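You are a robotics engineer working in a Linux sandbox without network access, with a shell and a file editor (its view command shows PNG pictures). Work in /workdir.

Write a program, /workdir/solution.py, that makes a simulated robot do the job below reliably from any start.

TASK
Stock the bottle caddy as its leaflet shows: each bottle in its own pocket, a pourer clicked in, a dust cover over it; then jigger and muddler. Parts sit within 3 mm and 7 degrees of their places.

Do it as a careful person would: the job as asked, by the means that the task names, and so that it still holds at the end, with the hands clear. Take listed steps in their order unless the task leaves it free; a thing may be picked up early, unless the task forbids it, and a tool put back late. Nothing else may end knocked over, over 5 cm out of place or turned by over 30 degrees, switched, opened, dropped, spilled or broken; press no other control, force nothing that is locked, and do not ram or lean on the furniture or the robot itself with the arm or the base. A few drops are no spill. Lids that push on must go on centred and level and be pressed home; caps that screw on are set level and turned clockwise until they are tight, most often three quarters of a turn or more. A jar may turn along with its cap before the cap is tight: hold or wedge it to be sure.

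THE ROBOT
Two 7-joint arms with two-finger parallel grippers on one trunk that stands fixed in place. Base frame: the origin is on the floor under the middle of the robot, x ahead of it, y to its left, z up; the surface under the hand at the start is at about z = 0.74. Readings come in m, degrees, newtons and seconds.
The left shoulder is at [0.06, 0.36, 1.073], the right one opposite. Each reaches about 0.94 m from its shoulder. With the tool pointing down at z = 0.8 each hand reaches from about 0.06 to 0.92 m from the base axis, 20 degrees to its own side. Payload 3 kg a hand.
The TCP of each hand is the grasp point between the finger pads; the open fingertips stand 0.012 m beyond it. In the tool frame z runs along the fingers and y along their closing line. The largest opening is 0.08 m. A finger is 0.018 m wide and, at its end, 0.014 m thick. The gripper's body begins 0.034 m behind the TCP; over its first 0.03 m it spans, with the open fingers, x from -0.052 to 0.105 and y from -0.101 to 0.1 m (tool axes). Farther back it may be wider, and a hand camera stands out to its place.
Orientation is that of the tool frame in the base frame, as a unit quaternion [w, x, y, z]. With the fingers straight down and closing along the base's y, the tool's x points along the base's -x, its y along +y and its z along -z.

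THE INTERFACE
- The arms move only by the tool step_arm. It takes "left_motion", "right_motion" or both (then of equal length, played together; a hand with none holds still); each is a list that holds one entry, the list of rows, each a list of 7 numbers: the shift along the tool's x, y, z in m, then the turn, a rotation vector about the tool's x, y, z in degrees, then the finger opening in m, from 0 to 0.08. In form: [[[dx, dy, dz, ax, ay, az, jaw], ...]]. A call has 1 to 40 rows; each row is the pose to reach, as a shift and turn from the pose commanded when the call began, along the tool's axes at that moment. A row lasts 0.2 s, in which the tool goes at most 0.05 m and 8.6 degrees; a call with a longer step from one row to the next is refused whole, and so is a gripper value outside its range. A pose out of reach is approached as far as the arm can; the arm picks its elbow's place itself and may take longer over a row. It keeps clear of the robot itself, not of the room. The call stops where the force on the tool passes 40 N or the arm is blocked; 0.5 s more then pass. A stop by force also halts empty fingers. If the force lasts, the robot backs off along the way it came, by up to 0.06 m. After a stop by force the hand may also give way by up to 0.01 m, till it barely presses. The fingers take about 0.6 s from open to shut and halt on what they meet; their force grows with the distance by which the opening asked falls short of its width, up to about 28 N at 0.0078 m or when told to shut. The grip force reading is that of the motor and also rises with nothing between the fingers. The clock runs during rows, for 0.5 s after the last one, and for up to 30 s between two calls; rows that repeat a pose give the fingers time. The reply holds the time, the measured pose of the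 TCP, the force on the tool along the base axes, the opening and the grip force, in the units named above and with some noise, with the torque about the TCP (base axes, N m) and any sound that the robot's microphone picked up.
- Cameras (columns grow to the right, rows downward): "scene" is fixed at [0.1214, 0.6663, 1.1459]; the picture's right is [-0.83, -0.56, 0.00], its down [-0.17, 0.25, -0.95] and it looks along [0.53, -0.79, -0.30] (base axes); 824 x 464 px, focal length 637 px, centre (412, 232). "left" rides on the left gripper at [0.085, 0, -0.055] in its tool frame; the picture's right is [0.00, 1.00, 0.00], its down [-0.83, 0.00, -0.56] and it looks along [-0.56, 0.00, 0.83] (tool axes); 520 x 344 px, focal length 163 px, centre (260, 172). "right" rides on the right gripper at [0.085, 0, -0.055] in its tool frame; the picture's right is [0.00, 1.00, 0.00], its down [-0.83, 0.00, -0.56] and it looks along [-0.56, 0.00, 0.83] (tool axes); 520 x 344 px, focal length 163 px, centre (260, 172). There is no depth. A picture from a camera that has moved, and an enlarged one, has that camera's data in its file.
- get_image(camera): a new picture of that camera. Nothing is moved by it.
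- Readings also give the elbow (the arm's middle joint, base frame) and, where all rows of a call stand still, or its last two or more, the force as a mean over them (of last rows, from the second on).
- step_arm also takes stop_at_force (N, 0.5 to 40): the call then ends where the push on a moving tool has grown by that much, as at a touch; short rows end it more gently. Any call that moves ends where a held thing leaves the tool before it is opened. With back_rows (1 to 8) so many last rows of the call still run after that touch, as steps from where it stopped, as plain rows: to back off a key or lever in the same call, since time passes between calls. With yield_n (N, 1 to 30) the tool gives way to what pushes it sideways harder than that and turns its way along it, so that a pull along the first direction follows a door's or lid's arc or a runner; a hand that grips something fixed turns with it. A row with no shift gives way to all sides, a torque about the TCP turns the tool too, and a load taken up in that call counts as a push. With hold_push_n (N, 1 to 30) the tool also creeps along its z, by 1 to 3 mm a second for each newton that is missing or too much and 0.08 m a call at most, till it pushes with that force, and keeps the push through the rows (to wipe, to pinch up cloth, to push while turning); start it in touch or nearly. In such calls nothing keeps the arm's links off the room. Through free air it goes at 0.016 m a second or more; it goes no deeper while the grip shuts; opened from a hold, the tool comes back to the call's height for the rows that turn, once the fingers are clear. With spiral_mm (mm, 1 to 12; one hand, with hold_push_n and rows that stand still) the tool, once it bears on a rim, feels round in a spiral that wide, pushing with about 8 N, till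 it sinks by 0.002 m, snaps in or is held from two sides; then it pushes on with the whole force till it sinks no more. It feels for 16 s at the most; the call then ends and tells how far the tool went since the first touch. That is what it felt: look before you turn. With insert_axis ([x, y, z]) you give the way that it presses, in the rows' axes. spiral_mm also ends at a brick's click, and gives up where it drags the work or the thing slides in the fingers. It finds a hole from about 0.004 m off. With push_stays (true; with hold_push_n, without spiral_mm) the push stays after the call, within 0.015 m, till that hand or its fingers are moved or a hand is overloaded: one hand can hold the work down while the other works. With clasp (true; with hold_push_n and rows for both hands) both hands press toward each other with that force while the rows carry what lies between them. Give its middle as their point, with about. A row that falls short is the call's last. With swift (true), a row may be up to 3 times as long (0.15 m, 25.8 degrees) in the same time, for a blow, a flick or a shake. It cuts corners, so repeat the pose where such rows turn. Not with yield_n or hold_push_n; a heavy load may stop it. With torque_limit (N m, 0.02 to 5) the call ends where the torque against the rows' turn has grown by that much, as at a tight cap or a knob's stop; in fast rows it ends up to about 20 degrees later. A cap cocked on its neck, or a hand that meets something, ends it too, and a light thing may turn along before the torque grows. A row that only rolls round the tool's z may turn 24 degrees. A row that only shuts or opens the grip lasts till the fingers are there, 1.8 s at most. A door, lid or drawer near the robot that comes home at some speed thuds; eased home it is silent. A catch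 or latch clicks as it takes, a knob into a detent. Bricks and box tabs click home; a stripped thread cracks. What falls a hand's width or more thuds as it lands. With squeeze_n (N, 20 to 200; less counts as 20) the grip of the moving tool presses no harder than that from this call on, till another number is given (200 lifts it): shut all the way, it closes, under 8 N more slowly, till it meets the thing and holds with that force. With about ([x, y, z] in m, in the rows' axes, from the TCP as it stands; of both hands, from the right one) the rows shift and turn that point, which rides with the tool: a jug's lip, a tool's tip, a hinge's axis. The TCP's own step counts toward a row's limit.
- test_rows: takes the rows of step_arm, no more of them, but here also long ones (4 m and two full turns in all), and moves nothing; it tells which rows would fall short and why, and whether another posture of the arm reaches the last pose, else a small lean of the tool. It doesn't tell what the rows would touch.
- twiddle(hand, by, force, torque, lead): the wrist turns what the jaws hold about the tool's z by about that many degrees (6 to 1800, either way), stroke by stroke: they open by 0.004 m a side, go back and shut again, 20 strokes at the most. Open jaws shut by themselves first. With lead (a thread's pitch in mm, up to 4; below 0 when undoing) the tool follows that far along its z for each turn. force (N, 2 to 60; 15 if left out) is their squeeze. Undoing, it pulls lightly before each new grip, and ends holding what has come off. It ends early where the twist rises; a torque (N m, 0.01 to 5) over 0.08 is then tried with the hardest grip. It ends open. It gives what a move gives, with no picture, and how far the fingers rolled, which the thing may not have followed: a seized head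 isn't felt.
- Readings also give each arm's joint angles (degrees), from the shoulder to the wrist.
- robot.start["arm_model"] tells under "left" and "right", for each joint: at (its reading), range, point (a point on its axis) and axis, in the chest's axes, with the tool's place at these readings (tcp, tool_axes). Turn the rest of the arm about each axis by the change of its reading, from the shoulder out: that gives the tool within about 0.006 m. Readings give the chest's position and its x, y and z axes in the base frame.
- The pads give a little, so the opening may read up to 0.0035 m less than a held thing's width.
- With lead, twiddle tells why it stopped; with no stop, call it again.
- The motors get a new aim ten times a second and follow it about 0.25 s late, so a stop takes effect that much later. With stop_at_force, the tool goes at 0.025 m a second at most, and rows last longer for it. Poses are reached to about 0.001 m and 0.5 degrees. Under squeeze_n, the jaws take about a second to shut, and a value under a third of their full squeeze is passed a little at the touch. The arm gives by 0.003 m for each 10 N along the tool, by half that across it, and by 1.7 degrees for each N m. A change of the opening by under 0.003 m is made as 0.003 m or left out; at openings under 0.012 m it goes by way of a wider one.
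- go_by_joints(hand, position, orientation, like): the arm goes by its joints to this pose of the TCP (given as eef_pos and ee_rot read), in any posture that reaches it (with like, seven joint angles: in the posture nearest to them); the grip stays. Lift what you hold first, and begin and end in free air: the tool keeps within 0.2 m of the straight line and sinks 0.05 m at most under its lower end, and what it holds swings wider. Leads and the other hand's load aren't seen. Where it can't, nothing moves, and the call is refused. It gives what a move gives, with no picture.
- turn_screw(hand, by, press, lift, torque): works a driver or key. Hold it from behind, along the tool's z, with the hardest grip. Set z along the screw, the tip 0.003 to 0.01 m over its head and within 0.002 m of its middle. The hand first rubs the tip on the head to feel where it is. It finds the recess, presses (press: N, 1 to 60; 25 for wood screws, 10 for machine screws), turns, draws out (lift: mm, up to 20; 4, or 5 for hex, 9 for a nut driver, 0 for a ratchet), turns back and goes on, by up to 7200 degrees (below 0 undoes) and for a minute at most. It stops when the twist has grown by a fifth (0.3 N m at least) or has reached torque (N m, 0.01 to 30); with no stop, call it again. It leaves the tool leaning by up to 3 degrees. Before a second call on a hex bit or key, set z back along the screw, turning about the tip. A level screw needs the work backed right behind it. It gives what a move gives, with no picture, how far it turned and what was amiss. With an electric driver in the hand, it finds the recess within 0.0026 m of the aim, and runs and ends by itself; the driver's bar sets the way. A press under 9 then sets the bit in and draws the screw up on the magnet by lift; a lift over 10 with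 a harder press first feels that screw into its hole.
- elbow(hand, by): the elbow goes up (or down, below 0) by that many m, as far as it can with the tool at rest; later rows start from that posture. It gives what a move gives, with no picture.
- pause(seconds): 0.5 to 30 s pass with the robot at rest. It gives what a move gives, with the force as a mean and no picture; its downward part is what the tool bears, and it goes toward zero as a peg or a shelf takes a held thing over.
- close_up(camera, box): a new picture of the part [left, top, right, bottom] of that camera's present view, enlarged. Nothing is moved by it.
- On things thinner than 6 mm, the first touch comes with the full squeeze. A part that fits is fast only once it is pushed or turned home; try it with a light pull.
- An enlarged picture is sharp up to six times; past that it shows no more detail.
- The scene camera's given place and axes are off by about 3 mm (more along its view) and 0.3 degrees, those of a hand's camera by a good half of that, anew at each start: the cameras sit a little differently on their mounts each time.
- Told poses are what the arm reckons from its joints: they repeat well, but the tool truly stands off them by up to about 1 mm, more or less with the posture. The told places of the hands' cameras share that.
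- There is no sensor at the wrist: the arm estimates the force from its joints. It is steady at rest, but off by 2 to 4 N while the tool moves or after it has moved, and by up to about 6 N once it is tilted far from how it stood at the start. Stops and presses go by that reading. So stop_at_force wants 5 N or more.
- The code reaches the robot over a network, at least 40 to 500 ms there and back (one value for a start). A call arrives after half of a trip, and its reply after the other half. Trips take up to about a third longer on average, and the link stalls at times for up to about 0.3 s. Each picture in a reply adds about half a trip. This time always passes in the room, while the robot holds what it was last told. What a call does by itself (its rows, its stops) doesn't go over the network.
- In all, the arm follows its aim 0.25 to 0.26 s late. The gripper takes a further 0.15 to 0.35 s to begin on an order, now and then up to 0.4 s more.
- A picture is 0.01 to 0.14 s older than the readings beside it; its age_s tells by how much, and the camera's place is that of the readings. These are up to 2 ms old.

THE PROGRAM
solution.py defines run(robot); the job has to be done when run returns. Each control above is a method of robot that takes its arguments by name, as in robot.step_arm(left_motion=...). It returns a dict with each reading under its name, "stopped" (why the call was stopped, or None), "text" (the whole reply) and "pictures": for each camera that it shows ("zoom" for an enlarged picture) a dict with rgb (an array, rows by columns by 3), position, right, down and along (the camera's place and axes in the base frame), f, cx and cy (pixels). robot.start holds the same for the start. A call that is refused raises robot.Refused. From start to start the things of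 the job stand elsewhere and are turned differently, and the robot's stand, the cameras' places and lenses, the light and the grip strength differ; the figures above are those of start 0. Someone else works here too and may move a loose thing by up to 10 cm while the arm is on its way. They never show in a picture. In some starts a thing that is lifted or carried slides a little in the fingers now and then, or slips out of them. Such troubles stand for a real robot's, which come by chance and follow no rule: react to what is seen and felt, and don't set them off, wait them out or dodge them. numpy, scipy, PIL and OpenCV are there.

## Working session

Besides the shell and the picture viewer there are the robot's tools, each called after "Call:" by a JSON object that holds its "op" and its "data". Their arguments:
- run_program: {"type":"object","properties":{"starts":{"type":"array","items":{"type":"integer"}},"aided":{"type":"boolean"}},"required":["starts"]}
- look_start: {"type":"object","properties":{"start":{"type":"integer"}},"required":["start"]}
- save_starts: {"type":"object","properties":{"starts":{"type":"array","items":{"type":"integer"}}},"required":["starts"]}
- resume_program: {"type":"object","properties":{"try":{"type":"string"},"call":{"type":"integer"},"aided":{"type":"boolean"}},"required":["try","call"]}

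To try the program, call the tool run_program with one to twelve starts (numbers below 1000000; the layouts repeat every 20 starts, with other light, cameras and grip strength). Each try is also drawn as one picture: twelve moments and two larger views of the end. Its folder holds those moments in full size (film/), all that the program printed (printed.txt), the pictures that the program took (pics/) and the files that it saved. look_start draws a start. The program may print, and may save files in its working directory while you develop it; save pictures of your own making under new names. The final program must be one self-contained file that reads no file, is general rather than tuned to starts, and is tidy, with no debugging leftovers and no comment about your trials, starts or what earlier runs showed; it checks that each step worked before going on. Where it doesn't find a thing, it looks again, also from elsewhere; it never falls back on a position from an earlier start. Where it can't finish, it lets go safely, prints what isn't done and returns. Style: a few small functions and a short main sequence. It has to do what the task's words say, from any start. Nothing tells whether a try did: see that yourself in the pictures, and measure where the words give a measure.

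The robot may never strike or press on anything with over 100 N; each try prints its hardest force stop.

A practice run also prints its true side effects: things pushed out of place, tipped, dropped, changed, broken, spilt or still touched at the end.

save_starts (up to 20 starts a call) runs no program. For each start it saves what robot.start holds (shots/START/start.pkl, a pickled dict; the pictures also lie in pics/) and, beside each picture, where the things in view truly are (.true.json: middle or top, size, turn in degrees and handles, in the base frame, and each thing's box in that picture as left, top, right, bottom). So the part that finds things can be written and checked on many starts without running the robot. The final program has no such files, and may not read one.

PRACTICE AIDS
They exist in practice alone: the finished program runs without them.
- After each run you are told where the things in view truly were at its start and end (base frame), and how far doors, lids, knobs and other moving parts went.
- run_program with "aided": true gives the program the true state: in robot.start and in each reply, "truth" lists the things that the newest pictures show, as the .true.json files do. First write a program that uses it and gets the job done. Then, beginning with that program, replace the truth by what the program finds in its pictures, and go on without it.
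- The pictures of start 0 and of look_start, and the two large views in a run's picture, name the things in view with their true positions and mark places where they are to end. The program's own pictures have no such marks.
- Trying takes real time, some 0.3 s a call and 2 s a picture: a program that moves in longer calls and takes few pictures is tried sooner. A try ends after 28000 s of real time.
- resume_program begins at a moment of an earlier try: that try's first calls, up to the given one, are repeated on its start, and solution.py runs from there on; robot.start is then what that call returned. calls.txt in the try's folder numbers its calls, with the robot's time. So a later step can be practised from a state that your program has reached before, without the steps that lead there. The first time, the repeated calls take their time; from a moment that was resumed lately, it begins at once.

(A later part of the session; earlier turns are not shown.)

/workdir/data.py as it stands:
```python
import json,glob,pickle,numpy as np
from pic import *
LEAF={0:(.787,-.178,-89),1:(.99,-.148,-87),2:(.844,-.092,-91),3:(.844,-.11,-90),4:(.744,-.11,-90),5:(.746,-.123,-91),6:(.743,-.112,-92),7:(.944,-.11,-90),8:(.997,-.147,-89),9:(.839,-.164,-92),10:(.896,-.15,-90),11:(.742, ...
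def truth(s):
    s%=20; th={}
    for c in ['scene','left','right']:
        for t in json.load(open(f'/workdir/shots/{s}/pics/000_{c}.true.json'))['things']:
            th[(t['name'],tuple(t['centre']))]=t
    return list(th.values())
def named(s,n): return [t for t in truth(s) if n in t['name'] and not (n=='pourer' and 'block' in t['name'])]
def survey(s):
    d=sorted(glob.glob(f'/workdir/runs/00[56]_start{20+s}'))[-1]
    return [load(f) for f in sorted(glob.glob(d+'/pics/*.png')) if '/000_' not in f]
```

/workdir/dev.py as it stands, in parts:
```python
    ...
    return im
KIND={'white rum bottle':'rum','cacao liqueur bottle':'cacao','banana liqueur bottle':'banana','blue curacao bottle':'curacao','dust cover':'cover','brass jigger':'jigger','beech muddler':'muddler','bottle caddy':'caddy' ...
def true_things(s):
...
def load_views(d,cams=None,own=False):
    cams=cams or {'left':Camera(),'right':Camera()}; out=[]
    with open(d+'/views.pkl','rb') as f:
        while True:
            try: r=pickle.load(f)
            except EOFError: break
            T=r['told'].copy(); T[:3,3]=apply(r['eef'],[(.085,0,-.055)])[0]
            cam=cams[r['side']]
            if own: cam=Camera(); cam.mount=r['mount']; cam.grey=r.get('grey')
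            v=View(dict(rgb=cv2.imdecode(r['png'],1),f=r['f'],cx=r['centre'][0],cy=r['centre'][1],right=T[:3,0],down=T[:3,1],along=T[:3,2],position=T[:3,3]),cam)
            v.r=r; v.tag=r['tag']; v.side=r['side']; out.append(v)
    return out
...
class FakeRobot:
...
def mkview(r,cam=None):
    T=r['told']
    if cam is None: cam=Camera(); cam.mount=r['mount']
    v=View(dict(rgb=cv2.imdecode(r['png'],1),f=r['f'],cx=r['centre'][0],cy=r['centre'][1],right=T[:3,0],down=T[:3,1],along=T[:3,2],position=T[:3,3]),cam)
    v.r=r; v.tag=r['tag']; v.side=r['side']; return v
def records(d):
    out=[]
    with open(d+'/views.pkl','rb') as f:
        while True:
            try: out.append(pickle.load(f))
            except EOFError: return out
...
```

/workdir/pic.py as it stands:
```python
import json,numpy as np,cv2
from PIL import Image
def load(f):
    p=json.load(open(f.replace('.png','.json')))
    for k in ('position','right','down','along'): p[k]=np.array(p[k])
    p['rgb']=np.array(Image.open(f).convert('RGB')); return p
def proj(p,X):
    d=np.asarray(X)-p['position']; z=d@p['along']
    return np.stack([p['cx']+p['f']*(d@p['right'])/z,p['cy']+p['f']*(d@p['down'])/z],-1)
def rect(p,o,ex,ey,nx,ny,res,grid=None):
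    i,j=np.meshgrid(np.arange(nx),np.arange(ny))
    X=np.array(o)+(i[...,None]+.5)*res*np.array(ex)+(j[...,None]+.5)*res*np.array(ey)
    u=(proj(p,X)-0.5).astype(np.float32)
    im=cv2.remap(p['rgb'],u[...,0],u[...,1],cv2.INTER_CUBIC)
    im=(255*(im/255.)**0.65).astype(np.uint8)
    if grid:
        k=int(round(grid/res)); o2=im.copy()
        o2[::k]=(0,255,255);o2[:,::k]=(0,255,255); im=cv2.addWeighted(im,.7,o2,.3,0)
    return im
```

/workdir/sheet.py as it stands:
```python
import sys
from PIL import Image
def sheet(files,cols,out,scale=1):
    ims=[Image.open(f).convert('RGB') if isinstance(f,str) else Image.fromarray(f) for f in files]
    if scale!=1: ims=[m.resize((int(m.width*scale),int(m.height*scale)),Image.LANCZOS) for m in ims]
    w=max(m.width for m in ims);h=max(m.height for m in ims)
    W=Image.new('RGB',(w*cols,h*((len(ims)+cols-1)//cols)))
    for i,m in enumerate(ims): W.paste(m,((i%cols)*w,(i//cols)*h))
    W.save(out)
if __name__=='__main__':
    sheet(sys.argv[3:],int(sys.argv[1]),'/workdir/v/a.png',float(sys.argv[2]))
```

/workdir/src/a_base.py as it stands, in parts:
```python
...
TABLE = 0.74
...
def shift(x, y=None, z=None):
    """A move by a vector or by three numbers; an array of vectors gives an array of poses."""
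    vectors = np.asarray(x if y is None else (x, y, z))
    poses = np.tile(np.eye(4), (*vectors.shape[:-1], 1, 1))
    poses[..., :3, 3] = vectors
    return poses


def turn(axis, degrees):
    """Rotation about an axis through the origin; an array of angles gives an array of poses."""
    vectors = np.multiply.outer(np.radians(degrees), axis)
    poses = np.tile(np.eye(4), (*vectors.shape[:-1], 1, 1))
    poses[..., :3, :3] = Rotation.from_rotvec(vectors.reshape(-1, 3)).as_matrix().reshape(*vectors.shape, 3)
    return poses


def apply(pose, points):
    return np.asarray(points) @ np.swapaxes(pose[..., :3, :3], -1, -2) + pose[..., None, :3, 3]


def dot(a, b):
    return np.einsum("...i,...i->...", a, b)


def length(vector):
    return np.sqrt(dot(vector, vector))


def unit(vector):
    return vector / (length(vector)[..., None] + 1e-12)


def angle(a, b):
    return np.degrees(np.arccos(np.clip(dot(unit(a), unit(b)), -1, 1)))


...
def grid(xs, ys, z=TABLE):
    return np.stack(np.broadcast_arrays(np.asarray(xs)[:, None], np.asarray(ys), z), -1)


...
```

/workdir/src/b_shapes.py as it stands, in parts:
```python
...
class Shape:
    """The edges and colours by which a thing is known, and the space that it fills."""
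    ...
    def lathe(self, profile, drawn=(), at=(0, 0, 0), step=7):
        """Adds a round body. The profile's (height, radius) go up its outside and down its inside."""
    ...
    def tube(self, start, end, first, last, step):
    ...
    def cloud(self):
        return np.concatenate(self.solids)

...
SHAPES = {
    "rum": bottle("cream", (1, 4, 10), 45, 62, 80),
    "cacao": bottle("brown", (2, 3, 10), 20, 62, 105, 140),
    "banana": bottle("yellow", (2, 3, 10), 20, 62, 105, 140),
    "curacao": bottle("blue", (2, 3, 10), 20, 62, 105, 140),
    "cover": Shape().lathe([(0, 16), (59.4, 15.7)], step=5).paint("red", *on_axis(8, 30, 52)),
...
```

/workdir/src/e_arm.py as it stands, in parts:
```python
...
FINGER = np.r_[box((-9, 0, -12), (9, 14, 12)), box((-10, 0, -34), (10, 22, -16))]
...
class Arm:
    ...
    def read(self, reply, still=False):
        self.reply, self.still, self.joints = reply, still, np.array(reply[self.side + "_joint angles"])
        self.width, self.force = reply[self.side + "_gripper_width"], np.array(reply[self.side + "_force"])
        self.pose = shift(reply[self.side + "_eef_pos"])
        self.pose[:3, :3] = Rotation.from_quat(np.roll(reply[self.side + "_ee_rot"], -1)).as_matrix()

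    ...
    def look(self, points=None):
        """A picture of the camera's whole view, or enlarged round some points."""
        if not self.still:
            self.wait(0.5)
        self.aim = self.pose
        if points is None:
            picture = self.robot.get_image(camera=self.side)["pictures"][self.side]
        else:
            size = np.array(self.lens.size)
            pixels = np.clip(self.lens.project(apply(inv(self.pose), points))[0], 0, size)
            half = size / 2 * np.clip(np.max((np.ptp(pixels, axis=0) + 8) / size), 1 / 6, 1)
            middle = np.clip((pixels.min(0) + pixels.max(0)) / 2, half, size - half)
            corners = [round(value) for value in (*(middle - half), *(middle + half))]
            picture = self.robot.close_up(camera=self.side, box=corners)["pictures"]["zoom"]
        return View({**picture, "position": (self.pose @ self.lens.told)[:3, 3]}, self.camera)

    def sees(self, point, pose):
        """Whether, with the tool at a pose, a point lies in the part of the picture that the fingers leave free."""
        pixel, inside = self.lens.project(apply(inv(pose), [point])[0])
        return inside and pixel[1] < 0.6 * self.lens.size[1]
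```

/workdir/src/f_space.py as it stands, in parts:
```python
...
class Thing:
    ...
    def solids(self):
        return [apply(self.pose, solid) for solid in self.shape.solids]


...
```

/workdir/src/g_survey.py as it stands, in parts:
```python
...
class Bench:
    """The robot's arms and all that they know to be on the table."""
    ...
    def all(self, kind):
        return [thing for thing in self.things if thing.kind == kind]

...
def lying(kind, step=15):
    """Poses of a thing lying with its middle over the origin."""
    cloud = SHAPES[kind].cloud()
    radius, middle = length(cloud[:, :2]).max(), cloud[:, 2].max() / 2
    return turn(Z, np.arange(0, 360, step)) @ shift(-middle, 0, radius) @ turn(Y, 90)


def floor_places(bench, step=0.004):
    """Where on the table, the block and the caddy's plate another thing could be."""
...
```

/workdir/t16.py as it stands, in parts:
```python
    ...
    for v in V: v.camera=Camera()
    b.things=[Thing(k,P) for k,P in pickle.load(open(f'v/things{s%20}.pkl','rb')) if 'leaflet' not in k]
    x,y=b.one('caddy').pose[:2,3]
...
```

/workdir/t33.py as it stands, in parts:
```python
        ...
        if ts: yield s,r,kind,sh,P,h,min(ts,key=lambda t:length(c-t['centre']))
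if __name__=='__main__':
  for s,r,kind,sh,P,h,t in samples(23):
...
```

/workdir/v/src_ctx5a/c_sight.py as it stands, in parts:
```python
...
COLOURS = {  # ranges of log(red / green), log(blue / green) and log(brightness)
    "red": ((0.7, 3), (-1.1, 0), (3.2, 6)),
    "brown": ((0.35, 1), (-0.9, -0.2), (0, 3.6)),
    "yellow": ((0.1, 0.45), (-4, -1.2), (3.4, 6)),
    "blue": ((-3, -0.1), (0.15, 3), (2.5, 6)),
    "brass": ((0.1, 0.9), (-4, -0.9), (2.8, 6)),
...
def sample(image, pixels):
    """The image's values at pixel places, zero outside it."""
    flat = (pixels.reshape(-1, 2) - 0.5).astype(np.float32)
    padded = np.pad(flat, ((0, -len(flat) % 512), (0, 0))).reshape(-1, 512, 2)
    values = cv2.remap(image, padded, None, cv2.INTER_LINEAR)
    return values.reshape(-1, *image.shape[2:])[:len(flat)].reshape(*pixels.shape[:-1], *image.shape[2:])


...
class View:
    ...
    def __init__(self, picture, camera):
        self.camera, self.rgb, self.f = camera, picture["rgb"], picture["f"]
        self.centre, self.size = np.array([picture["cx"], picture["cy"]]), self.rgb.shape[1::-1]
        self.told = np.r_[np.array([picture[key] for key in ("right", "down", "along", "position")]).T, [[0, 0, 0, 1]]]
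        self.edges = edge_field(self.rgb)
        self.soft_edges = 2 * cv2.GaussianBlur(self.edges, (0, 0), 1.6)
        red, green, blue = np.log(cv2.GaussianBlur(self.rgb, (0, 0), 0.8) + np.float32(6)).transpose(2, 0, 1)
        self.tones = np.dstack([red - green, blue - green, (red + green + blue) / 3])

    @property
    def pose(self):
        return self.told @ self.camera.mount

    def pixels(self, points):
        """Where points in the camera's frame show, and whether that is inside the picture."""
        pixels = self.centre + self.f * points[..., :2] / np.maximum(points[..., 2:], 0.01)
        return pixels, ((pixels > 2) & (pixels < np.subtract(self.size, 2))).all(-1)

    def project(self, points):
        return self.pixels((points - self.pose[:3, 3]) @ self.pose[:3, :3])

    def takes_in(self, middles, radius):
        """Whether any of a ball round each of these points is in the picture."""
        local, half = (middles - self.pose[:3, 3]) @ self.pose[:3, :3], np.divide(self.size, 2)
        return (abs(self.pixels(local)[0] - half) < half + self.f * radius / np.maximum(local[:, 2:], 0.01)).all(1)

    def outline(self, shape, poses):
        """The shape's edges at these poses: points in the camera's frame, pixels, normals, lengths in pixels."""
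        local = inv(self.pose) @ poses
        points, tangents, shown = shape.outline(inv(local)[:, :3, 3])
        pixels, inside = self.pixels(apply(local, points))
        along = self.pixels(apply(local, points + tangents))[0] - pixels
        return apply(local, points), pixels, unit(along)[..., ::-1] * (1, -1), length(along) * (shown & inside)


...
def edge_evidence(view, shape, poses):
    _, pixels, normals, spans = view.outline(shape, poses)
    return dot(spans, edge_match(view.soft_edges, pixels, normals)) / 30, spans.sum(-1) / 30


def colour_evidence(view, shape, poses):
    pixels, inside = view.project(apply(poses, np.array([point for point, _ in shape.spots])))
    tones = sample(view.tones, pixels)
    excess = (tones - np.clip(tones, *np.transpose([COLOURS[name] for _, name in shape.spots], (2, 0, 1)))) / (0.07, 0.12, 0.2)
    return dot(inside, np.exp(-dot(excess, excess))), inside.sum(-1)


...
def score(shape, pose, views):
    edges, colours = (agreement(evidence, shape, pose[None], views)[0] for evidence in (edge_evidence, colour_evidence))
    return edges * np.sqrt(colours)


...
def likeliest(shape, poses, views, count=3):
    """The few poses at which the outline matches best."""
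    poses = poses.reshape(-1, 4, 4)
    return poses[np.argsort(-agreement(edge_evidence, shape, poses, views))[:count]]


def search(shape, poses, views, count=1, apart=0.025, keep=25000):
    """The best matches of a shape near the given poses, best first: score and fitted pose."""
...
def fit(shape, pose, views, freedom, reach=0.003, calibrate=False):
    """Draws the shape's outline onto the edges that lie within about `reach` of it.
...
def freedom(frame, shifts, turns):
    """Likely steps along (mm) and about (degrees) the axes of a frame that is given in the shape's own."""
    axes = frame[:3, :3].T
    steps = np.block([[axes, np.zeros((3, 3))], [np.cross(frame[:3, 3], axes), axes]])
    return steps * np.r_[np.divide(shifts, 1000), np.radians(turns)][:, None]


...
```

View /workdir/v/a.png

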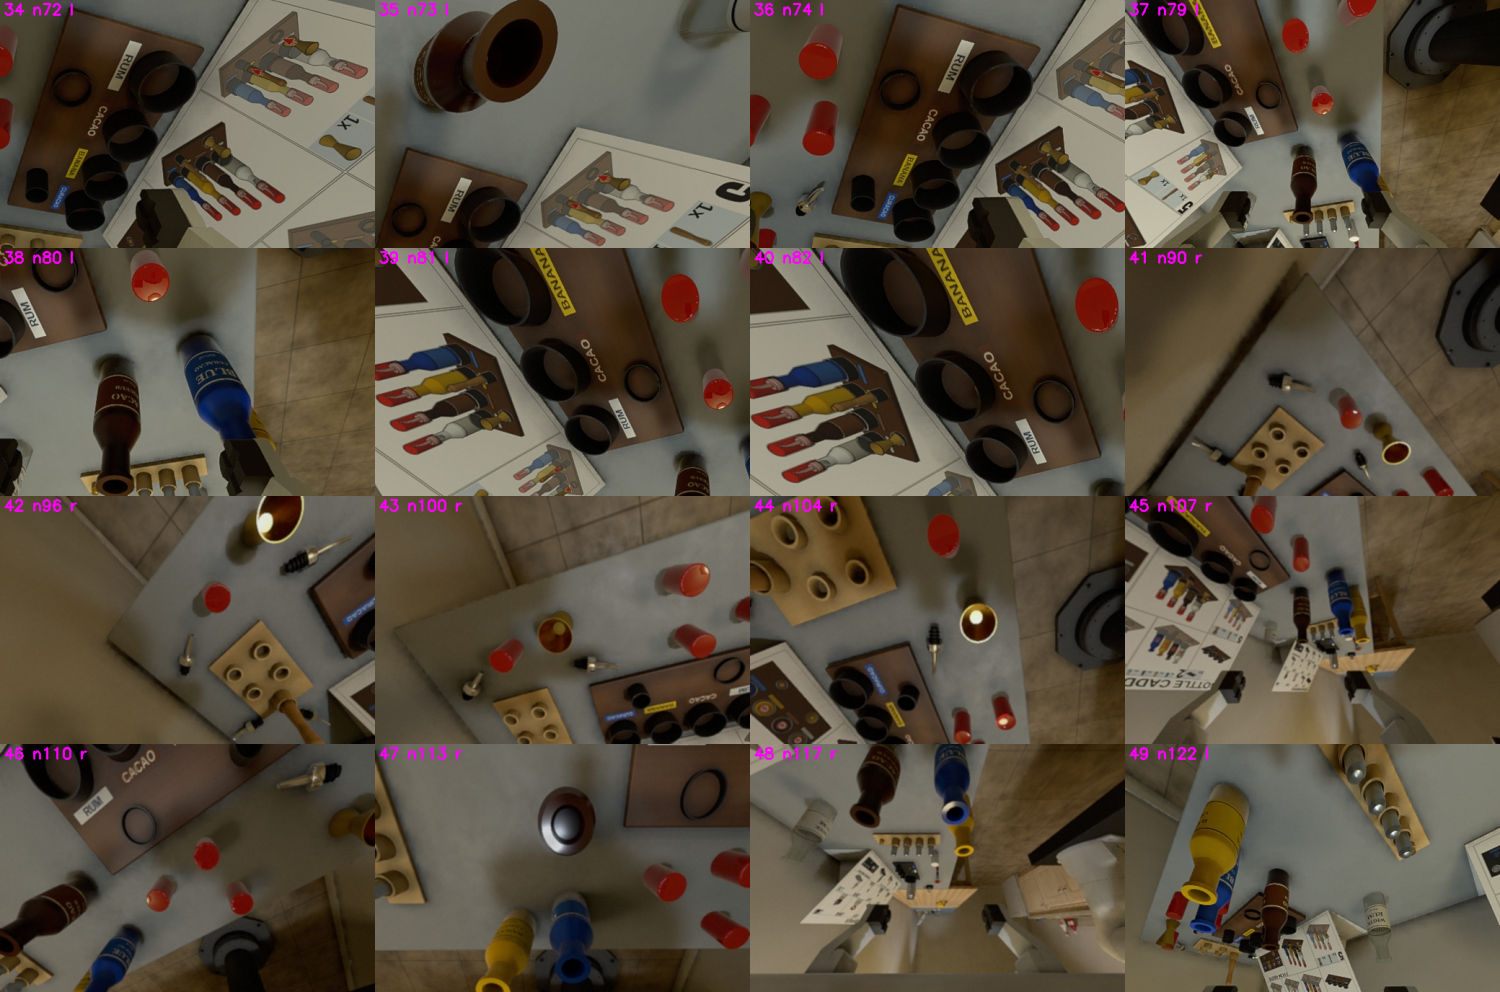

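```bash
cd /workdir && grep -v -e '  see ' -e 'again' -e recaddy runs/028_start171/log.txt | sed -n '/#1[0-9][0-9] .*pourer/,/^#1[23][0-9][0-9].*cover/p' | grep -v -e spout -e pinch -e press -e MOVED -e snap -e 'closed [5-9]' | cut -c1-125 | head -90
```

```text
#175 t265 SHIFT>0.49,0.15 pourer [ 0.303 -0.004] left cost9.9 w29 tilt15
    spot 0.28 e[-0.4 1.8 -0.2] tilt94.0/90 yaw121/121
    closed 24.7/29
    spot 0.31 e[-0.8 -0.2 0.1] tilt92.4/90 yaw-144/126
#195 t329 STOCK pourer [0.487 0.153] left cost3.0 w25 tilt32
    spot 0.27 e[-0.5 0.0 0.3] tilt93.3/90 yaw-144/126
    closed 23.9/25
    load 0.23 e[0.2 0.6 -1.4] tilt0.1/3 yaw-120/33 slid [ 0.  -0.2 -0.1] [-0. -0. -0.]
#271 t456 SHIFT>0.49,0.15 pourer [ 0.428 -0.377] right cost10.1 w25 tilt15
    spot 0.36 e[1.5 1.7 0.2] tilt90.2/90 yaw31/31
    closed 23.9/25
    spot 0.27 e[-2.1 -0.5 -0.6] tilt90.1/90 yaw-135/135
#291 t517 STOCK pourer [0.492 0.148] left cost2.8 w25 tilt30
    spot 0.32 e[0.9 1.5 0.1] tilt89.3/90 yaw45/135
    closed 23.9/25
  ! 306 step_arm stopped in row 10 (left hand): the held thing left the tool; the commanded pose is now the measured one hear
trouble 306 Trouble('the left arm was stopped on its way: stopped in row 10 (left hand): the held thing left the tool; the co
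#351 t592 STOCK pourer [0.543 0.145] left cost4.7 w25 tilt15
    spot 0.35 e[-1.0 0.5 0.1] tilt89.3/90 yaw46/135
    closed 23.9/25
  ! 362 step_arm stopped in row 4 (left hand): the held thing left the tool; the commanded pose is now the measured one
trouble 362 Lost('the pourer did not come along')
#409 t679 STOCK pourer [0.586 0.166] right cost3.2 w25 tilt45
    spot 0.28 e[-1.4 -0.1 -0.9] tilt91.2/90 yaw10/-80
    closed 23.9/25
    load 0.22 e[-0.5 0.9 0.9] tilt0.2/1 yaw150/153 slid [-0.2 -0.  -0.7] [-0.  0. -0.]
#480 t814 SHIFT>0.55,0.15 pourer [ 0.334 -0.276] right cost11.5 w39 tilt45
    spot 0.04 e[-56.7 54.5 -0.4] tilt89.7/90 yaw-111/171
trouble 494 Lost('the pourer or a thing near it is gone')
#541 t900 SHIFT>0.56,0.17 pourer [ 0.389 -0.325] right cost11.5 w25 tilt30
    spot 0.34 e[-0.8 2.4 -0.4] tilt89.9/90 yaw-99/171
    closed 23.9/25
  ! 556 step_arm  heard: thud
    spot 0.03 e[-186.6 -112.4 -0.5] tilt90.1/90 yaw-8/-65
trouble 572 Lost('the pourer or a thing near it is gone')
#617 t1039 STOCK pourer [0.751 0.316] left cost4.9 w25 tilt30
    spot 0.31 e[-0.4 1.5 -0.1] tilt91.5/90 yaw26/-65
    closed 23.9/25
  ! 631 step_arm stopped in row 15 (left hand): the held thing left the tool; the commanded pose is now the measured one hear
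trouble 631 Trouble('the left arm was stopped on its way: stopped in row 15 (left hand): the held thing left the tool; the co
#675 t1128 SHIFT>0.56,0.17 pourer [ 0.336 -0.401] right cost12.0 w39 tilt30
    spot 0.28 e[-1.3 1.9 0.9] tilt91.5/90 yaw101/101
    closed 36.4/39
    spot 0.07 e[7.4 -27.8 -0.6] tilt89.9/90 yaw162/-87
trouble 708 Lost('the pourer or a thing near it is gone')
#752 t1275 SHIFT>0.56,0.17 pourer [0.554 0.213] left cost9.4 w39 tilt30
    spot 0.22 e[0.4 0.3 -0.5] tilt93.5/90 yaw3/-87
    closed 36.1/39
    spot 0.02 e[-62.4 102.7 0.4] tilt90.4/90 yaw-8/51
trouble 780 Lost('the pourer or a thing near it is gone')
#822 t1404 SHIFT>0.52,0.11 pourer [0.796 0.304] left cost21.6 w19 tilt44
    spot 0.21 e[-0.4 0.1 0.5] tilt93.2/90 yaw-144/-54
    closed 23.4/19
  ! 835 step_arm stopped in row 5 (left hand): the held thing left the tool; the commanded pose is now the measured one
trouble 835 Lost('the pourer did not come along')
#909 t1558 SHIFT>0.55,0.20 pourer [0.781 0.278] left cost11.8 w25 tilt19
    spot 0.17 e[-2.2 -1.1 -2.4] tilt90.1/77 yaw-153/-49
    closed 24.2/25
    spot 0.23 e[1.3 1.9 1.2] tilt91.0/90 yaw46/136
#935 t1632 STOCK pourer [0.543 0.204] left cost3.0 w25 tilt31
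    spot 0.29 e[0.4 1.3 0.9] tilt93.1/90 yaw46/136
    closed 23.9/25
    load 0.23 e[-0.7 0.6 -1.1] tilt0.2/3 yaw0/-27 slid [-0.1 -0.4 -0. ] [ 0. -0.  0.]
#1009 t1759 SHIFT>0.56,0.17 pourer [ 0.481 -0.242] right cost11.8 w39 tilt0
    spot 0.08 e[-99.4 -79.9 -163.2] tilt92.5/0 yaw-71/-86
trouble 1022 Lost('the pourer or a thing near it is gone')
#1067 t1831 SHIFT>0.55,0.20 pourer [0.55  0.088] left cost14.8 w30 tilt15
    spot 0.26 e[-2.1 2.4 0.9] tilt92.0/90 yaw141/51
    closed 25.2/30
    spot 0.11 e[1.9 -4.3 -0.1] tilt89.6/90 yaw-154/-75
trouble 1094 Lost('the pourer or a thing near it is gone')
#1137 t1947 STOCK pourer [0.544 0.182] right cost3.0 w25 tilt15
    spot 0.30 e[-1.1 0.4 -0.6] tilt93.8/90 yaw15/-75
    closed 23.9/25
    load 0.19 e[0.1 0.5 0.6] tilt0.2/4 yaw135/139 slid [-0. -0. -0.] [ 0. -0. -0.]
#1210 t2086 STOCK cover [ 0.352 -0.133] left cost1.2 w32 tilt0
```

```bash
cd /workdir && L=runs/028_start173/log.txt; head -14 $L | cut -c1-60; grep -c again $L; grep '^#' $L | cut -c1-90 | head -8; sed -n '/trouble 1953/,/trouble 1999/p' $L | cut -c1-100; grep -n 'see pourer' $L | awk '{print $4}' | tr '\n' ' ' | cut -c1-600
```

```text
  see caddy 0.22 [ 0.684 -0.11 ] MB 182
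  see leaflet 0.35 [ 0.802 -0.074] MB 182
  see other leaflet 0.4 [0.8   0.606] MB 182
  see table 0.37 [ 0.451 -0.547] MB 182
  see table 0.4 [ 0.452 -0.529] MB 305
  see block 0.32 [ 0.689 -0.346] MB 353
  see muddler 0.25 MB 353
  see cover 0.45 0.42 0.41 0.34 MB 353
  see banana 0.27 MB 353
  see curacao 0.35 MB 353
  see cacao 0.25 MB 353
  see jigger 0.36 MB 353
  see pourer 0.17 0.13 0.11 0.07 MB 421
  see rum 0.3 MB 421
45
#377 t668 STOCK cacao [0.53  0.179] right cost0.0 w25 tilt0
#547 t980 STOCK curacao [ 0.534 -0.108] right cost0.0 w25 tilt0
#717 t1289 STOCK rum [0.616 0.175] left cost0.0 w25 tilt0
#887 t1598 STOCK banana [0.819 0.201] left cost1.2 w25 tilt15
#1062 t1921 SHIFT>0.61,0.15 pourer [ 0.464 -0.374] right cost10.3 w19 tilt30
#1094 t2011 STOCK pourer [0.584 0.178] left cost3.8 w25 tilt15
#1317 t2422 SHIFT>0.65,0.15 pourer [ 0.811 -0.426] right cost10.8 w39 tilt7
#1388 t2546 STOCK pourer [ 0.487 -0.272] right cost3.1 w25 tilt45
trouble 1953 Lost('no way to take the muddler')
  see caddy 0.19 [ 0.684 -0.108] MB 421
  see leaflet 0.24 [ 0.801 -0.074] MB 421
  see other leaflet 0.42 [0.798 0.606] MB 421
  see table 0.45 [ 0.451 -0.528] MB 421
  see block 0.35 [ 0.689 -0.345] MB 421
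    again 0.11 muddler e[-64.4 -42.8 -54.8] tilt90.0/0
trouble 1999 Lost('no way to take the muddler')
0.17 0.05 0.06 0.08 0.04 0.04 0.06 0.09 0.04 0.06 0.04 0.07 0.07 0.06 0.07 0.04 0.05 0.1 0.08 0.04 0.04 0.07 0.09 0.07 0.05 0.03 0.07 0.06 0.06 0.08 0.04 0.06 0.11 0.04 0.04 0.04 0.06 0.09 0.07 0.05 0.04 0.09 0.05 0.06 0.08 0.04 0.06 0.09 0.05 0.05 0.03 0.06 0.09 0.07 0.05 0.04 0.07 0.07 0.07 0.06 0.05 0.06 0.1 0.06 0.04 0.04 0.06 0.09 0.07 0.06 0.02 0.08 0.08 0.05 0.09 0.08 0.06 0.1 0.06 0.04 0.04 0.06 0.08 0.08 0.05 0.03 0.07 0.08 0.06 0.07 0.08 0.11 0.05 0.09 0.05 0.04 0.04 0.07 0.07 0.07 0.05 0.03 0.1 0.1 0.07 0.06 0.07 0.06 0.16 
```

```bash
cd /workdir && export OMP_NUM_THREADS=1 OPENBLAS_NUM_THREADS=1 && cp -r src v/src_ctx7a
cat > epi.py <<'E'
"""survey episodes with truth: python3 epi.py -> v/epi/*.pkl"""
exec(open('/workdir/dev.py').read())
import os
def pose_of(t):
    k=KIND[t['name']]; c=np.array(t['centre']); tilt=t.get('tilt',0)
    if k in('caddy','block'): return shift(c[0],c[1],TABLE)@turn(Z,t['yaw']+90)
    h={'pourer':.037}.get(k,SHAPES[k].cloud()[:,2].max()/2)
    return shift(c)@turn(Z,t['yaw'])@turn(Y,tilt)@shift(0,0,-h)
def merged(R):
    out=[]
    for r in R[::-1]:
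        for t in r['truth']:
            if t['name'] in KIND and t['name']!='caddy leaflet' and not any(o['name']==t['name'] and length(np.subtract(o['centre'],t['centre']))<.02 for o in out): out.append(t)
    return out
def episode(f):
    s,R,T=pickle.load(open(f,'rb')); b=Bench(FakeRobot(s))
    b.things=[Thing(k,P) for k,P in pickle.load(open(f'v/things{s%20}.pkl','rb')) if k in('table','leaflet','other leaflet')]
    for t in T:
        k=KIND[t['name']]; b.things.append(Thing('spout' if k=='pourer' and t['centre'][2]>.85 else k,pose_of(t)))
    mounts={r['side']:r['mount'] for r in R}
    V=[mkview({**r,'mount':mounts[r['side']]}) for r in R]
    return s,b,V,T
if __name__=='__main__':
    os.makedirs('v/epi',exist_ok=True)
    for d in sorted(glob.glob('runs/02[1238]_start*')+glob.glob('runs/029_start*')):
        if not os.path.exists(d+'/views.pkl'): continue
        R=records(d); s=int(d.split('start')[-1]); k=0
        for tag,g in itertools.groupby(enumerate(R),lambda r:r[1]['tag']):
            g=list(g)
            if tag in('table','other leaflet') and len(g)>12 and g[0][1].get('truth'):
                later={r['side']:r['mount'] for r in R[::-1][:200]}
                G=[{**r,'mount':later.get(r['side'],r['mount'])} for _,r in g]; T=merged(G)
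                P=[t for t in T if t['name']=='pourer' and .745<t['centre'][2]<.85]
                if P and k<4: pickle.dump((s,G,T),open(f'v/epi/{s}_{k}.pkl','wb')); print(s,k,len(G),[t['tilt'] for t in P],end='; ')
                k+=1
E
python3 epi.py; echo; python3 - <<'E'
exec(open('/workdir/dev.py').read())
print([(s,t['tilt'],t['centre'][2]) for s in range(20) for t in truth(s) if t['name']=='pourer' and abs(t['tilt']-90)>2])
E
```

```text
120 0 38 [90, 90, 90, 90]; 120 1 21 [90, 90]; 123 0 39 [90, 90, 90, 90]; 123 1 21 [90, 90]; 125 0 38 [90, 90, 90, 90]; 125 1 21 [88]; 127 0 39 [90, 90, 90, 90]; 127 1 21 [90, 90, 90]; 128 0 39 [90, 90, 90, 90]; 139 0 39 [90, 90, 90, 90]; 161 0 39 [90, 90, 90, 90]; 161 1 21 [90, 90, 90, 90]; 161 2 20 [90, 90]; 164 0 38 [90, 90, 90, 90]; 170 0 39 [90, 90, 90, 90]; 170 1 21 [90]; 171 0 38 [90, 90, 90, 90]; 171 1 21 [90, 90, 90]; 171 2 22 [90, 90, 90]; 171 3 22 [90, 90]; 172 0 38 [90, 106, 90, 90]; 172 1 21 [107]; 172 2 22 [107]; 172 3 22 [107]; 173 0 39 [90, 83, 106, 90]; 173 1 23 [90, 83, 106]; 173 2 20 [83, 103]; 173 3 21 [97]; 
[(2, 86, 0.753), (12, 106, 0.75), (13, 83, 0.754), (13, 106, 0.75)]
```

```bash
cd /workdir && export OMP_NUM_THREADS=1 OPENBLAS_NUM_THREADS=1 && python3 - <<'E'
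p='src/c_sight.py'; s=open(p).read()
s=s.replace('''        self.tones = np.dstack([red - green, blue - green, (red + green + blue) / 3])

''','''        self.tones = np.dstack([red - green, blue - green, (red + green + blue) / 3])
        self.clear = np.pad(np.ones(np.subtract(self.rgb.shape[:2], 4), np.uint8), 2)

''')
s=s.replace('''        """Where points in the camera's frame show, and whether that is inside the picture."""
        pixels = self.centre + self.f * points[..., :2] / np.maximum(points[..., 2:], 0.01)
        return pixels, ((pixels > 2) & (pixels < np.subtract(self.size, 2))).all(-1)

    def project(self, points):
        return self.pixels((points - self.pose[:3, 3]) @ self.pose[:3, :3])
''','''        """Where points in the camera's frame show."""
        return self.centre + self.f * points[..., :2] / np.maximum(points[..., 2:], 0.01)

    def project(self, points):
        return self.pixels((points - self.pose[:3, 3]) @ self.pose[:3, :3])

    def shows(self, pixels):
        return sample(self.clear, pixels) > 0

    def screen(self, solids):
        """Leaves out the parts of the picture that these solids fill."""
        for solid in solids:
            if dot(solid - self.pose[:3, 3], self.pose[:3, 2]).min() > 0.01:
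                cv2.fillConvexPoly(self.clear, cv2.convexHull(self.project(solid).astype(np.int32)), 0)
''')
s=s.replace("abs(self.pixels(local)[0] - half)","abs(self.pixels(local) - half)")
s=s.replace('''        pixels, inside = self.pixels(apply(local, points))
        along = self.pixels(apply(local, points + tangents))[0] - pixels
        return apply(local, points), pixels, unit(along)[..., ::-1] * (1, -1), length(along) * (shown & inside)''','''        pixels = self.pixels(apply(local, points))
        along = self.pixels(apply(local, points + tangents)) - pixels
        return apply(local, points), pixels, unit(along)[..., ::-1] * (1, -1), length(along) * (shown & self.shows(pixels))''')
s=s.replace('''    pixels, inside = view.project(apply(poses, np.array([point for point, _ in shape.spots])))
    tones = sample(view.tones, pixels)''','''    pixels = view.project(apply(poses, np.array([point for point, _ in shape.spots])))
    tones, inside = sample(view.tones, pixels), view.shows(pixels)''')
open(p,'w').write(s)
p='src/e_arm.py'; s=open(p).read()
s=s.replace("self.lens.project(apply(inv(self.pose), points))[0], 0, size)","self.lens.project(apply(inv(self.pose), points)), 0, size)")
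s=s.replace('''        pixel, inside = self.lens.project(apply(inv(pose), [point])[0])
        return inside and pixel[1] < 0.6 * self.lens.size[1]''','''        pixel = self.lens.project(apply(inv(pose), [point])[0])
        return (pixel > 0).all() and (pixel < np.multiply(self.lens.size, (1, 0.6))).all()''')
open(p,'w').write(s)
E
cat > t39.py <<'E'
"""true poses + false candidates per episode -> v/cand/*.pkl"""
__name__='x'; exec(open('epi.py').read())
def pitched(step=15,pitches=(0,17)): return np.concatenate([turn(Z,np.arange(0,360,step))@shift(-.005,0,.0123)@turn(Y,90+p)@shift(0,0,-.032) for p in pitches])
def free(P): return freedom(inv(P)@shift(apply(P,[(0,0,.03)])[0])@turn(Z,np.degrees(np.arctan2(P[1,2],P[0,2]))),(4,4,0),(0,8,4))
def screen(b,V,fingers=True):
    sol=[s_ for t in b.things if t.kind not in('pourer','table') for s_ in ([t.cloud()] if 'leaflet' in t.kind else t.solids()) if s_[:,2].max()>TABLE+.02]
    for v in V:
        w=v.r['width']; v.screen(sol+[apply(v.r['eef'],(FINGER+w/2*Y)*(1,k,1)) for k in(1,-1)]*fingers)
if len(sys.argv)>1:
  os.makedirs('v/cand',exist_ok=True)
  for f in sorted(glob.glob('v/epi/*.pkl'))[int(sys.argv[1])::2]:
    s,b,V,T=episode(f); b.things=[t for t in b.things if t.kind!='pourer']; S=SHAPES['pourer']
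    C=[np.array(t['centre']) for t in T if t['name']=='pourer' and .745<t['centre'][2]<.85]
    if not b.all('caddy'): continue
    P=shift(floor_places(b)[:,None])@lying('pourer'); t0=time.time()
    F=search(S,P,V,7); t1=time.time()-t0
    screen(b,V); F2=search(S,P,V,7)
    true=[]
    for c in C:
        Q=shift(grid(c[0]+np.arange(-.004,.005,.002),c[1]+np.arange(-.004,.005,.002),TABLE+(.01 if c[2]>.759 else 0)).reshape(-1,1,3))@pitched(6)
        true.append(max(((score(S,p,V),p) for p in [fit(S,p,V,free(p)) for p in likeliest(S,Q,V,4)]),key=lambda m:m[0])[1])
    def split(F): 
        hit=[max([v for v,p in F if length((apply(p,[(0,0,.037)])[0]-c)[:2])<.008],default=0) for c in C]
        return np.round(hit,2),[p for v,p in F if min(length((apply(p,[(0,0,.037)])[0]-c)[:2]) for c in C)>.03],np.round([v for v,p in F if min(length((apply(p,[(0,0,.037)])[0]-c)[:2]) for c in C)>.03][:2],2)
    a,b_=split(F),split(F2)
    print(f[6:-4],'plain',a[0],a[2],'screened',b_[0],b_[2],'pitch',np.round([score(S,p,V) for p in true],2),[round(angle(p[:3,2],Z)) for p in true],'%.0fs'%t1,flush=True)
    pickle.dump((true,a[1]+b_[1]),open(f.replace('epi','cand'),'wb'))
E
(timeout 570 python3 t39.py 0 > o1.txt 2>&1 & timeout 570 python3 t39.py 1 > o2.txt 2>&1; wait); sort o1.txt o2.txt
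```

```text
120_0 plain [0.17 0.11 0.1  0.1 ] [0.05 0.04] screened [0.17 0.11 0.1  0.1 ] [0.1 0.1] pitch [0.18 0.11 0.11 0.15] [92, 88, 89, 101] 20s
120_1 plain [0.12 0.11] [0.06 0.05] screened [0.12 0.11] [0.12 0.11] pitch [0.14 0.15] [91, 99] 10s
123_0 plain [0.1  0.08 0.14 0.1 ] [0.04 0.04] screened [0.12 0.1  0.14 0.  ] [0.11 0.1 ] pitch [0.15 0.11 0.14 0.1 ] [91, 90, 91, 85] 22s
123_1 plain [0.   0.15] [0.05 0.04] screened [0.   0.15] [0.14 0.13] pitch [0.06 0.15] [108, 91] 10s
125_0 plain [0.06 0.11 0.13 0.12] [0.04 0.04] screened [0.   0.12 0.13 0.12] [0.11 0.1 ] pitch [0.09 0.14 0.15 0.13] [88, 95, 90, 94] 20s
125_1 plain [0.1] [0.05 0.05] screened [0.1] [0.15 0.13] pitch [0.1] [93] 10s
127_0 plain [0.11 0.07 0.12 0.15] [0.04 0.04] screened [0.11 0.1  0.12 0.15] [0.09 0.08] pitch [0.12 0.11 0.12 0.16] [87, 94, 89, 87] 22s
127_1 plain [0.11 0.09 0.16] [0.07 0.05] screened [0.11 0.   0.16] [0.15 0.12] pitch [0.12 0.09 0.17] [88, 90, 87] 9s
128_0 plain [0.08 0.1  0.1  0.18] [0.04 0.04] screened [0.09 0.12 0.11 0.18] [0.09 0.08] pitch [0.09 0.12 0.13 0.22] [85, 89, 91, 92] 21s
139_0 plain [0.11 0.11 0.14 0.16] [0.08 0.05] screened [0.12 0.11 0.14 0.16] [0.1  0.07] pitch [0.12 0.11 0.14 0.16] [91, 92, 93, 91] 20s
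161_0 plain [0.17 0.19 0.08 0.15] [0.06 0.05] screened [0.17 0.19 0.1  0.15] [0.17 0.12] pitch [0.17 0.19 0.1  0.16] [91, 90, 96, 91] 21s
161_1 plain [0.14 0.17 0.12 0.12] [0.05 0.05] screened [0.14 0.17 0.12 0.12] [0.14 0.09] pitch [0.16 0.17 0.15 0.13] [83, 89, 99, 99] 10s
161_2 plain [0.16 0.13] [0.05 0.04] screened [0.16 0.13] [0.1 0.1] pitch [0.17 0.16] [91, 98] 8s
164_0 plain [0.1  0.09 0.14 0.12] [0.04 0.04] screened [0.1  0.09 0.14 0.12] [0.1  0.07] pitch [0.1  0.1  0.14 0.14] [89, 91, 91, 102] 23s
170_0 plain [0.12 0.07 0.16 0.07] [0.04 0.04] screened [0.15 0.09 0.16 0.  ] [0.1  0.09] pitch [0.15 0.09 0.16 0.08] [93, 88, 93, 88] 22s
170_1 plain [0.13] [0.06 0.05] screened [0.13] [0.13 0.12] pitch [0.13] [88] 9s
171_0 plain [0.13 0.15 0.13 0.16] [0.06 0.04] screened [0.13 0.17 0.13 0.17] [0.1  0.09] pitch [0.13 0.17 0.13 0.18] [91, 91, 92, 92] 20s
171_1 plain [0.16 0.12 0.15] [0.09 0.05] screened [0.16 0.12 0.15] [0.13 0.11] pitch [0.16 0.13 0.16] [95, 94, 93] 9s
171_2 plain [0.16 0.11 0.15] [0.06 0.05] screened [0.16 0.13 0.15] [0.13 0.11] pitch [0.17 0.13 0.15] [97, 89, 96] 10s
171_3 plain [0.16 0.15] [0.05 0.05] screened [0.16 0.15] [0.1 0.1] pitch [0.17 0.16] [92, 96] 11s
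172_0 plain [0.16 0.   0.11 0.14] [0.09 0.06] screened [0.16 0.   0.12 0.14] [0.09 0.08] pitch [0.16 0.16 0.12 0.14] [90, 110, 93, 92] 21s
172_1 plain [0.09] [0.06 0.05] screened [0.09] [0.13 0.1 ] pitch [0.15] [108] 10s
172_2 plain [0.08] [0.05 0.05] screened [0.1] [0.13 0.11] pitch [0.15] [111] 11s
172_3 plain [0.09] [0.05 0.05] screened [0.1] [0.13 0.07] pitch [0.17] [109] 10s
173_1 plain [0.16 0.12 0.08] [0.05 0.04] screened [0.16 0.12 0.08] [0.12 0.1 ] pitch [0.16 0.13 0.15] [91, 86, 107] 11s
173_3 plain [0.1] [0.05 0.05] screened [0.1] [0.13 0.12] pitch [0.15] [103] 10s
```

```bash
cd /workdir && export OMP_NUM_THREADS=1 OPENBLAS_NUM_THREADS=1 && cat > t40.py <<'E'
import sys; ARG=sys.argv[1:]; sys.argv=sys.argv[:1]; exec(open('t39.py').read())
def smooth(rc=8.4,drawn=(),tip=True):
    sh=Shape().lathe([(1,5.7),(6,rc),(22,rc),(22,12),(27,12.5),(32,12.3),(35.3,10.4),(35.3,4.4)],drawn,step=3).tube(.0353*Z,.054*Z,.0044,.0037,3)
    return sh
def only_limbs(sh): sh=copy.copy(sh); sh.edges=sh.edges[:0]; return sh
EV={'fin':SHAPES['pourer'],'smooth':smooth(),'smooth7':smooth(7.4),'smoothd':smooth(8.4,(2,3)),'limbs':only_limbs(smooth(8))}
out=[]
for f in sorted(glob.glob('v/cand/*.pkl'))[int(ARG[0])::2]:
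    s,b,V,T=episode(f.replace('cand','epi')); true,false=pickle.load(open(f,'rb')); P=np.array(true+false)
    rec={'name':f[7:-4],'n':len(true),'P':P}
    for scr in(0,1):
        if scr: screen(b,V)
        for k,sh in EV.items(): rec[k,scr]=np.array([edge_evidence(v,sh,P) for v in V])
        pts=np.array([(0,0,4),(0,0,10),(0,0,16),(0,0,28),(0,0,42),(0,0,50),(4,16,10),(4,-16,10),(4,0,-7),(4,12,46),(4,-12,46)])/1000
        px=[v.project(apply(P,pts)) for v in V]
        rec['tones',scr]=np.array([sample(v.tones,p) for v,p in zip(V,px)]); rec['in',scr]=np.array([v.shows(p) for v,p in zip(V,px)])
    out.append(rec)
pickle.dump(out,open(f'v/ev{ARG[0]}.pkl','wb'))
E
(timeout 570 python3 t40.py 0 > o1.txt 2>&1 & timeout 570 python3 t40.py 1 > o2.txt 2>&1; wait); cat o1.txt o2.txt; cat > t41.py <<'E'
exec(open('dev.py').read())
D=pickle.load(open('v/ev0.pkl','rb'))+pickle.load(open('v/ev1.pkl','rb'))
def col(r,scr,spots,prior=1):
    idx=[i for i,_ in spots]; t=r['tones',scr][:,:,idx]; ins=r['in',scr][:,:,idx]
    lo,hi=np.transpose([COLOURS[n] for _,n in spots],(2,0,1)); e=(t-np.clip(t,lo,hi))/(.07,.12,.2)
    return (ins*np.exp(-dot(e,e))).sum((0,2))/(ins.sum((0,2))+prior)
def edge(r,k,scr,prior=1): return r[k,scr][:,0].sum(0)/(r[k,scr][:,1].sum(0)+prior)
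def contrast(r,scr,prior=1):
    t=r['tones',scr][...,2]; ins=r['in',scr][:,:,[0,1,2,6,7,8]].all(-1)
    c=np.clip((np.median(t[:,:,6:9],-1)-t[:,:,:3].mean(-1))/.7,0,1)
    return (c*ins).sum(0)/(ins.sum(0)+prior)
def report(name,fn):
    tr=np.concatenate([fn(r)[:r['n']] for r in D]); fa=np.concatenate([fn(r)[r['n']:] for r in D])
    inv_=sum((fn(r)[:r['n']]<fn(r)[r['n']:].max()).sum() for r in D)
    print('%-28s'%name,'true',np.sort(tr)[[0,1,2,4,8,len(tr)//2]].round(3),'false',np.sort(fa)[[-1,-2,-3,-6,-12]].round(3),'beaten',inv_)
base=[(0,'black'),(1,'black'),(2,'black'),(3,'light')]
if __name__=='__main__':
  for scr,pr in((0,1),(0,8),(1,8),(1,20)):
    for k in('fin','smooth','smooth7','smoothd','limbs'):
        report(f'{k} s{scr} p{pr}',lambda r:edge(r,k,scr,pr)*np.sqrt(col(r,scr,base)))
  for scr in(0,1):
    report('col',lambda r:col(r,scr,base)); report('contrast',lambda r:contrast(r,scr))
E
python3 t41.py
```

```text
fin s0 p1                    true [0.055 0.072 0.074 0.079 0.092 0.137] false [0.086 0.086 0.086 0.061 0.056] beaten 0
smooth s0 p1                 true [0.077 0.098 0.1   0.107 0.135 0.176] false [0.115 0.092 0.087 0.08  0.068] beaten 0
smooth7 s0 p1                true [0.077 0.094 0.099 0.104 0.126 0.17 ] false [0.111 0.087 0.08  0.077 0.064] beaten 0
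smoothd s0 p1                true [0.071 0.1   0.105 0.113 0.134 0.185] false [0.115 0.087 0.084 0.075 0.062] beaten 0
limbs s0 p1                  true [0.087 0.111 0.121 0.134 0.169 0.22 ] false [0.136 0.136 0.132 0.121 0.102] beaten 1
fin s0 p8                    true [0.047 0.064 0.067 0.069 0.083 0.114] false [0.069 0.063 0.063 0.05  0.047] beaten 1
smooth s0 p8                 true [0.06  0.074 0.078 0.095 0.113 0.137] false [0.092 0.082 0.078 0.066 0.055] beaten 1
smooth7 s0 p8                true [0.06  0.074 0.076 0.085 0.109 0.128] false [0.089 0.078 0.076 0.066 0.054] beaten 0
smoothd s0 p8                true [0.057 0.079 0.087 0.101 0.114 0.144] false [0.092 0.075 0.074 0.063 0.05 ] beaten 1
limbs s0 p8                  true [0.059 0.072 0.077 0.099 0.113 0.15 ] false [0.125 0.117 0.116 0.103 0.076] beaten 4
fin s1 p8                    true [0.051 0.076 0.08  0.082 0.089 0.119] false [0.105 0.091 0.091 0.088 0.083] beaten 3
smooth s1 p8                 true [0.067 0.092 0.095 0.107 0.114 0.143] false [0.116 0.108 0.101 0.092 0.084] beaten 2
smooth7 s1 p8                true [0.068 0.078 0.092 0.1   0.11  0.138] false [0.112 0.102 0.097 0.093 0.08 ] beaten 3
smoothd s1 p8                true [0.064 0.101 0.106 0.112 0.116 0.149] false [0.116 0.101 0.101 0.093 0.087] beaten 1
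limbs s1 p8                  true [0.066 0.079 0.095 0.1   0.114 0.153] false [0.19  0.186 0.177 0.147 0.109] beaten 14
fin s1 p20                   true [0.04  0.057 0.057 0.064 0.074 0.09 ] false [0.077 0.074 0.071 0.067 0.06 ] beaten 5
smooth s1 p20                true [0.048 0.057 0.062 0.073 0.078 0.107] false [0.096 0.086 0.081 0.069 0.063] beaten 6
smooth7 s1 p20               true [0.048 0.048 0.062 0.069 0.074 0.104] false [0.092 0.082 0.082 0.067 0.06 ] beaten 6
smoothd s1 p20               true [0.047 0.066 0.071 0.074 0.089 0.115] false [0.096 0.082 0.08  0.072 0.065] beaten 5
limbs s1 p20                 true [0.04  0.041 0.055 0.059 0.067 0.103] false [0.148 0.137 0.126 0.104 0.077] beaten 15
col                          true [0.548 0.549 0.555 0.579 0.645 0.785] false [0.951 0.935 0.931 0.889 0.838] beaten 37
contrast                     true [0.493 0.539 0.588 0.656 0.667 0.75 ] false [0.826 0.8   0.796 0.75  0.713] beaten 12
col                          true [0.594 0.62  0.62  0.666 0.672 0.81 ] false [0.944 0.925 0.923 0.9   0.889] beaten 52
contrast                     true [0.    0.    0.493 0.5   0.667 0.75 ] false [0.8   0.791 0.75  0.75  0.379] beaten 7
```

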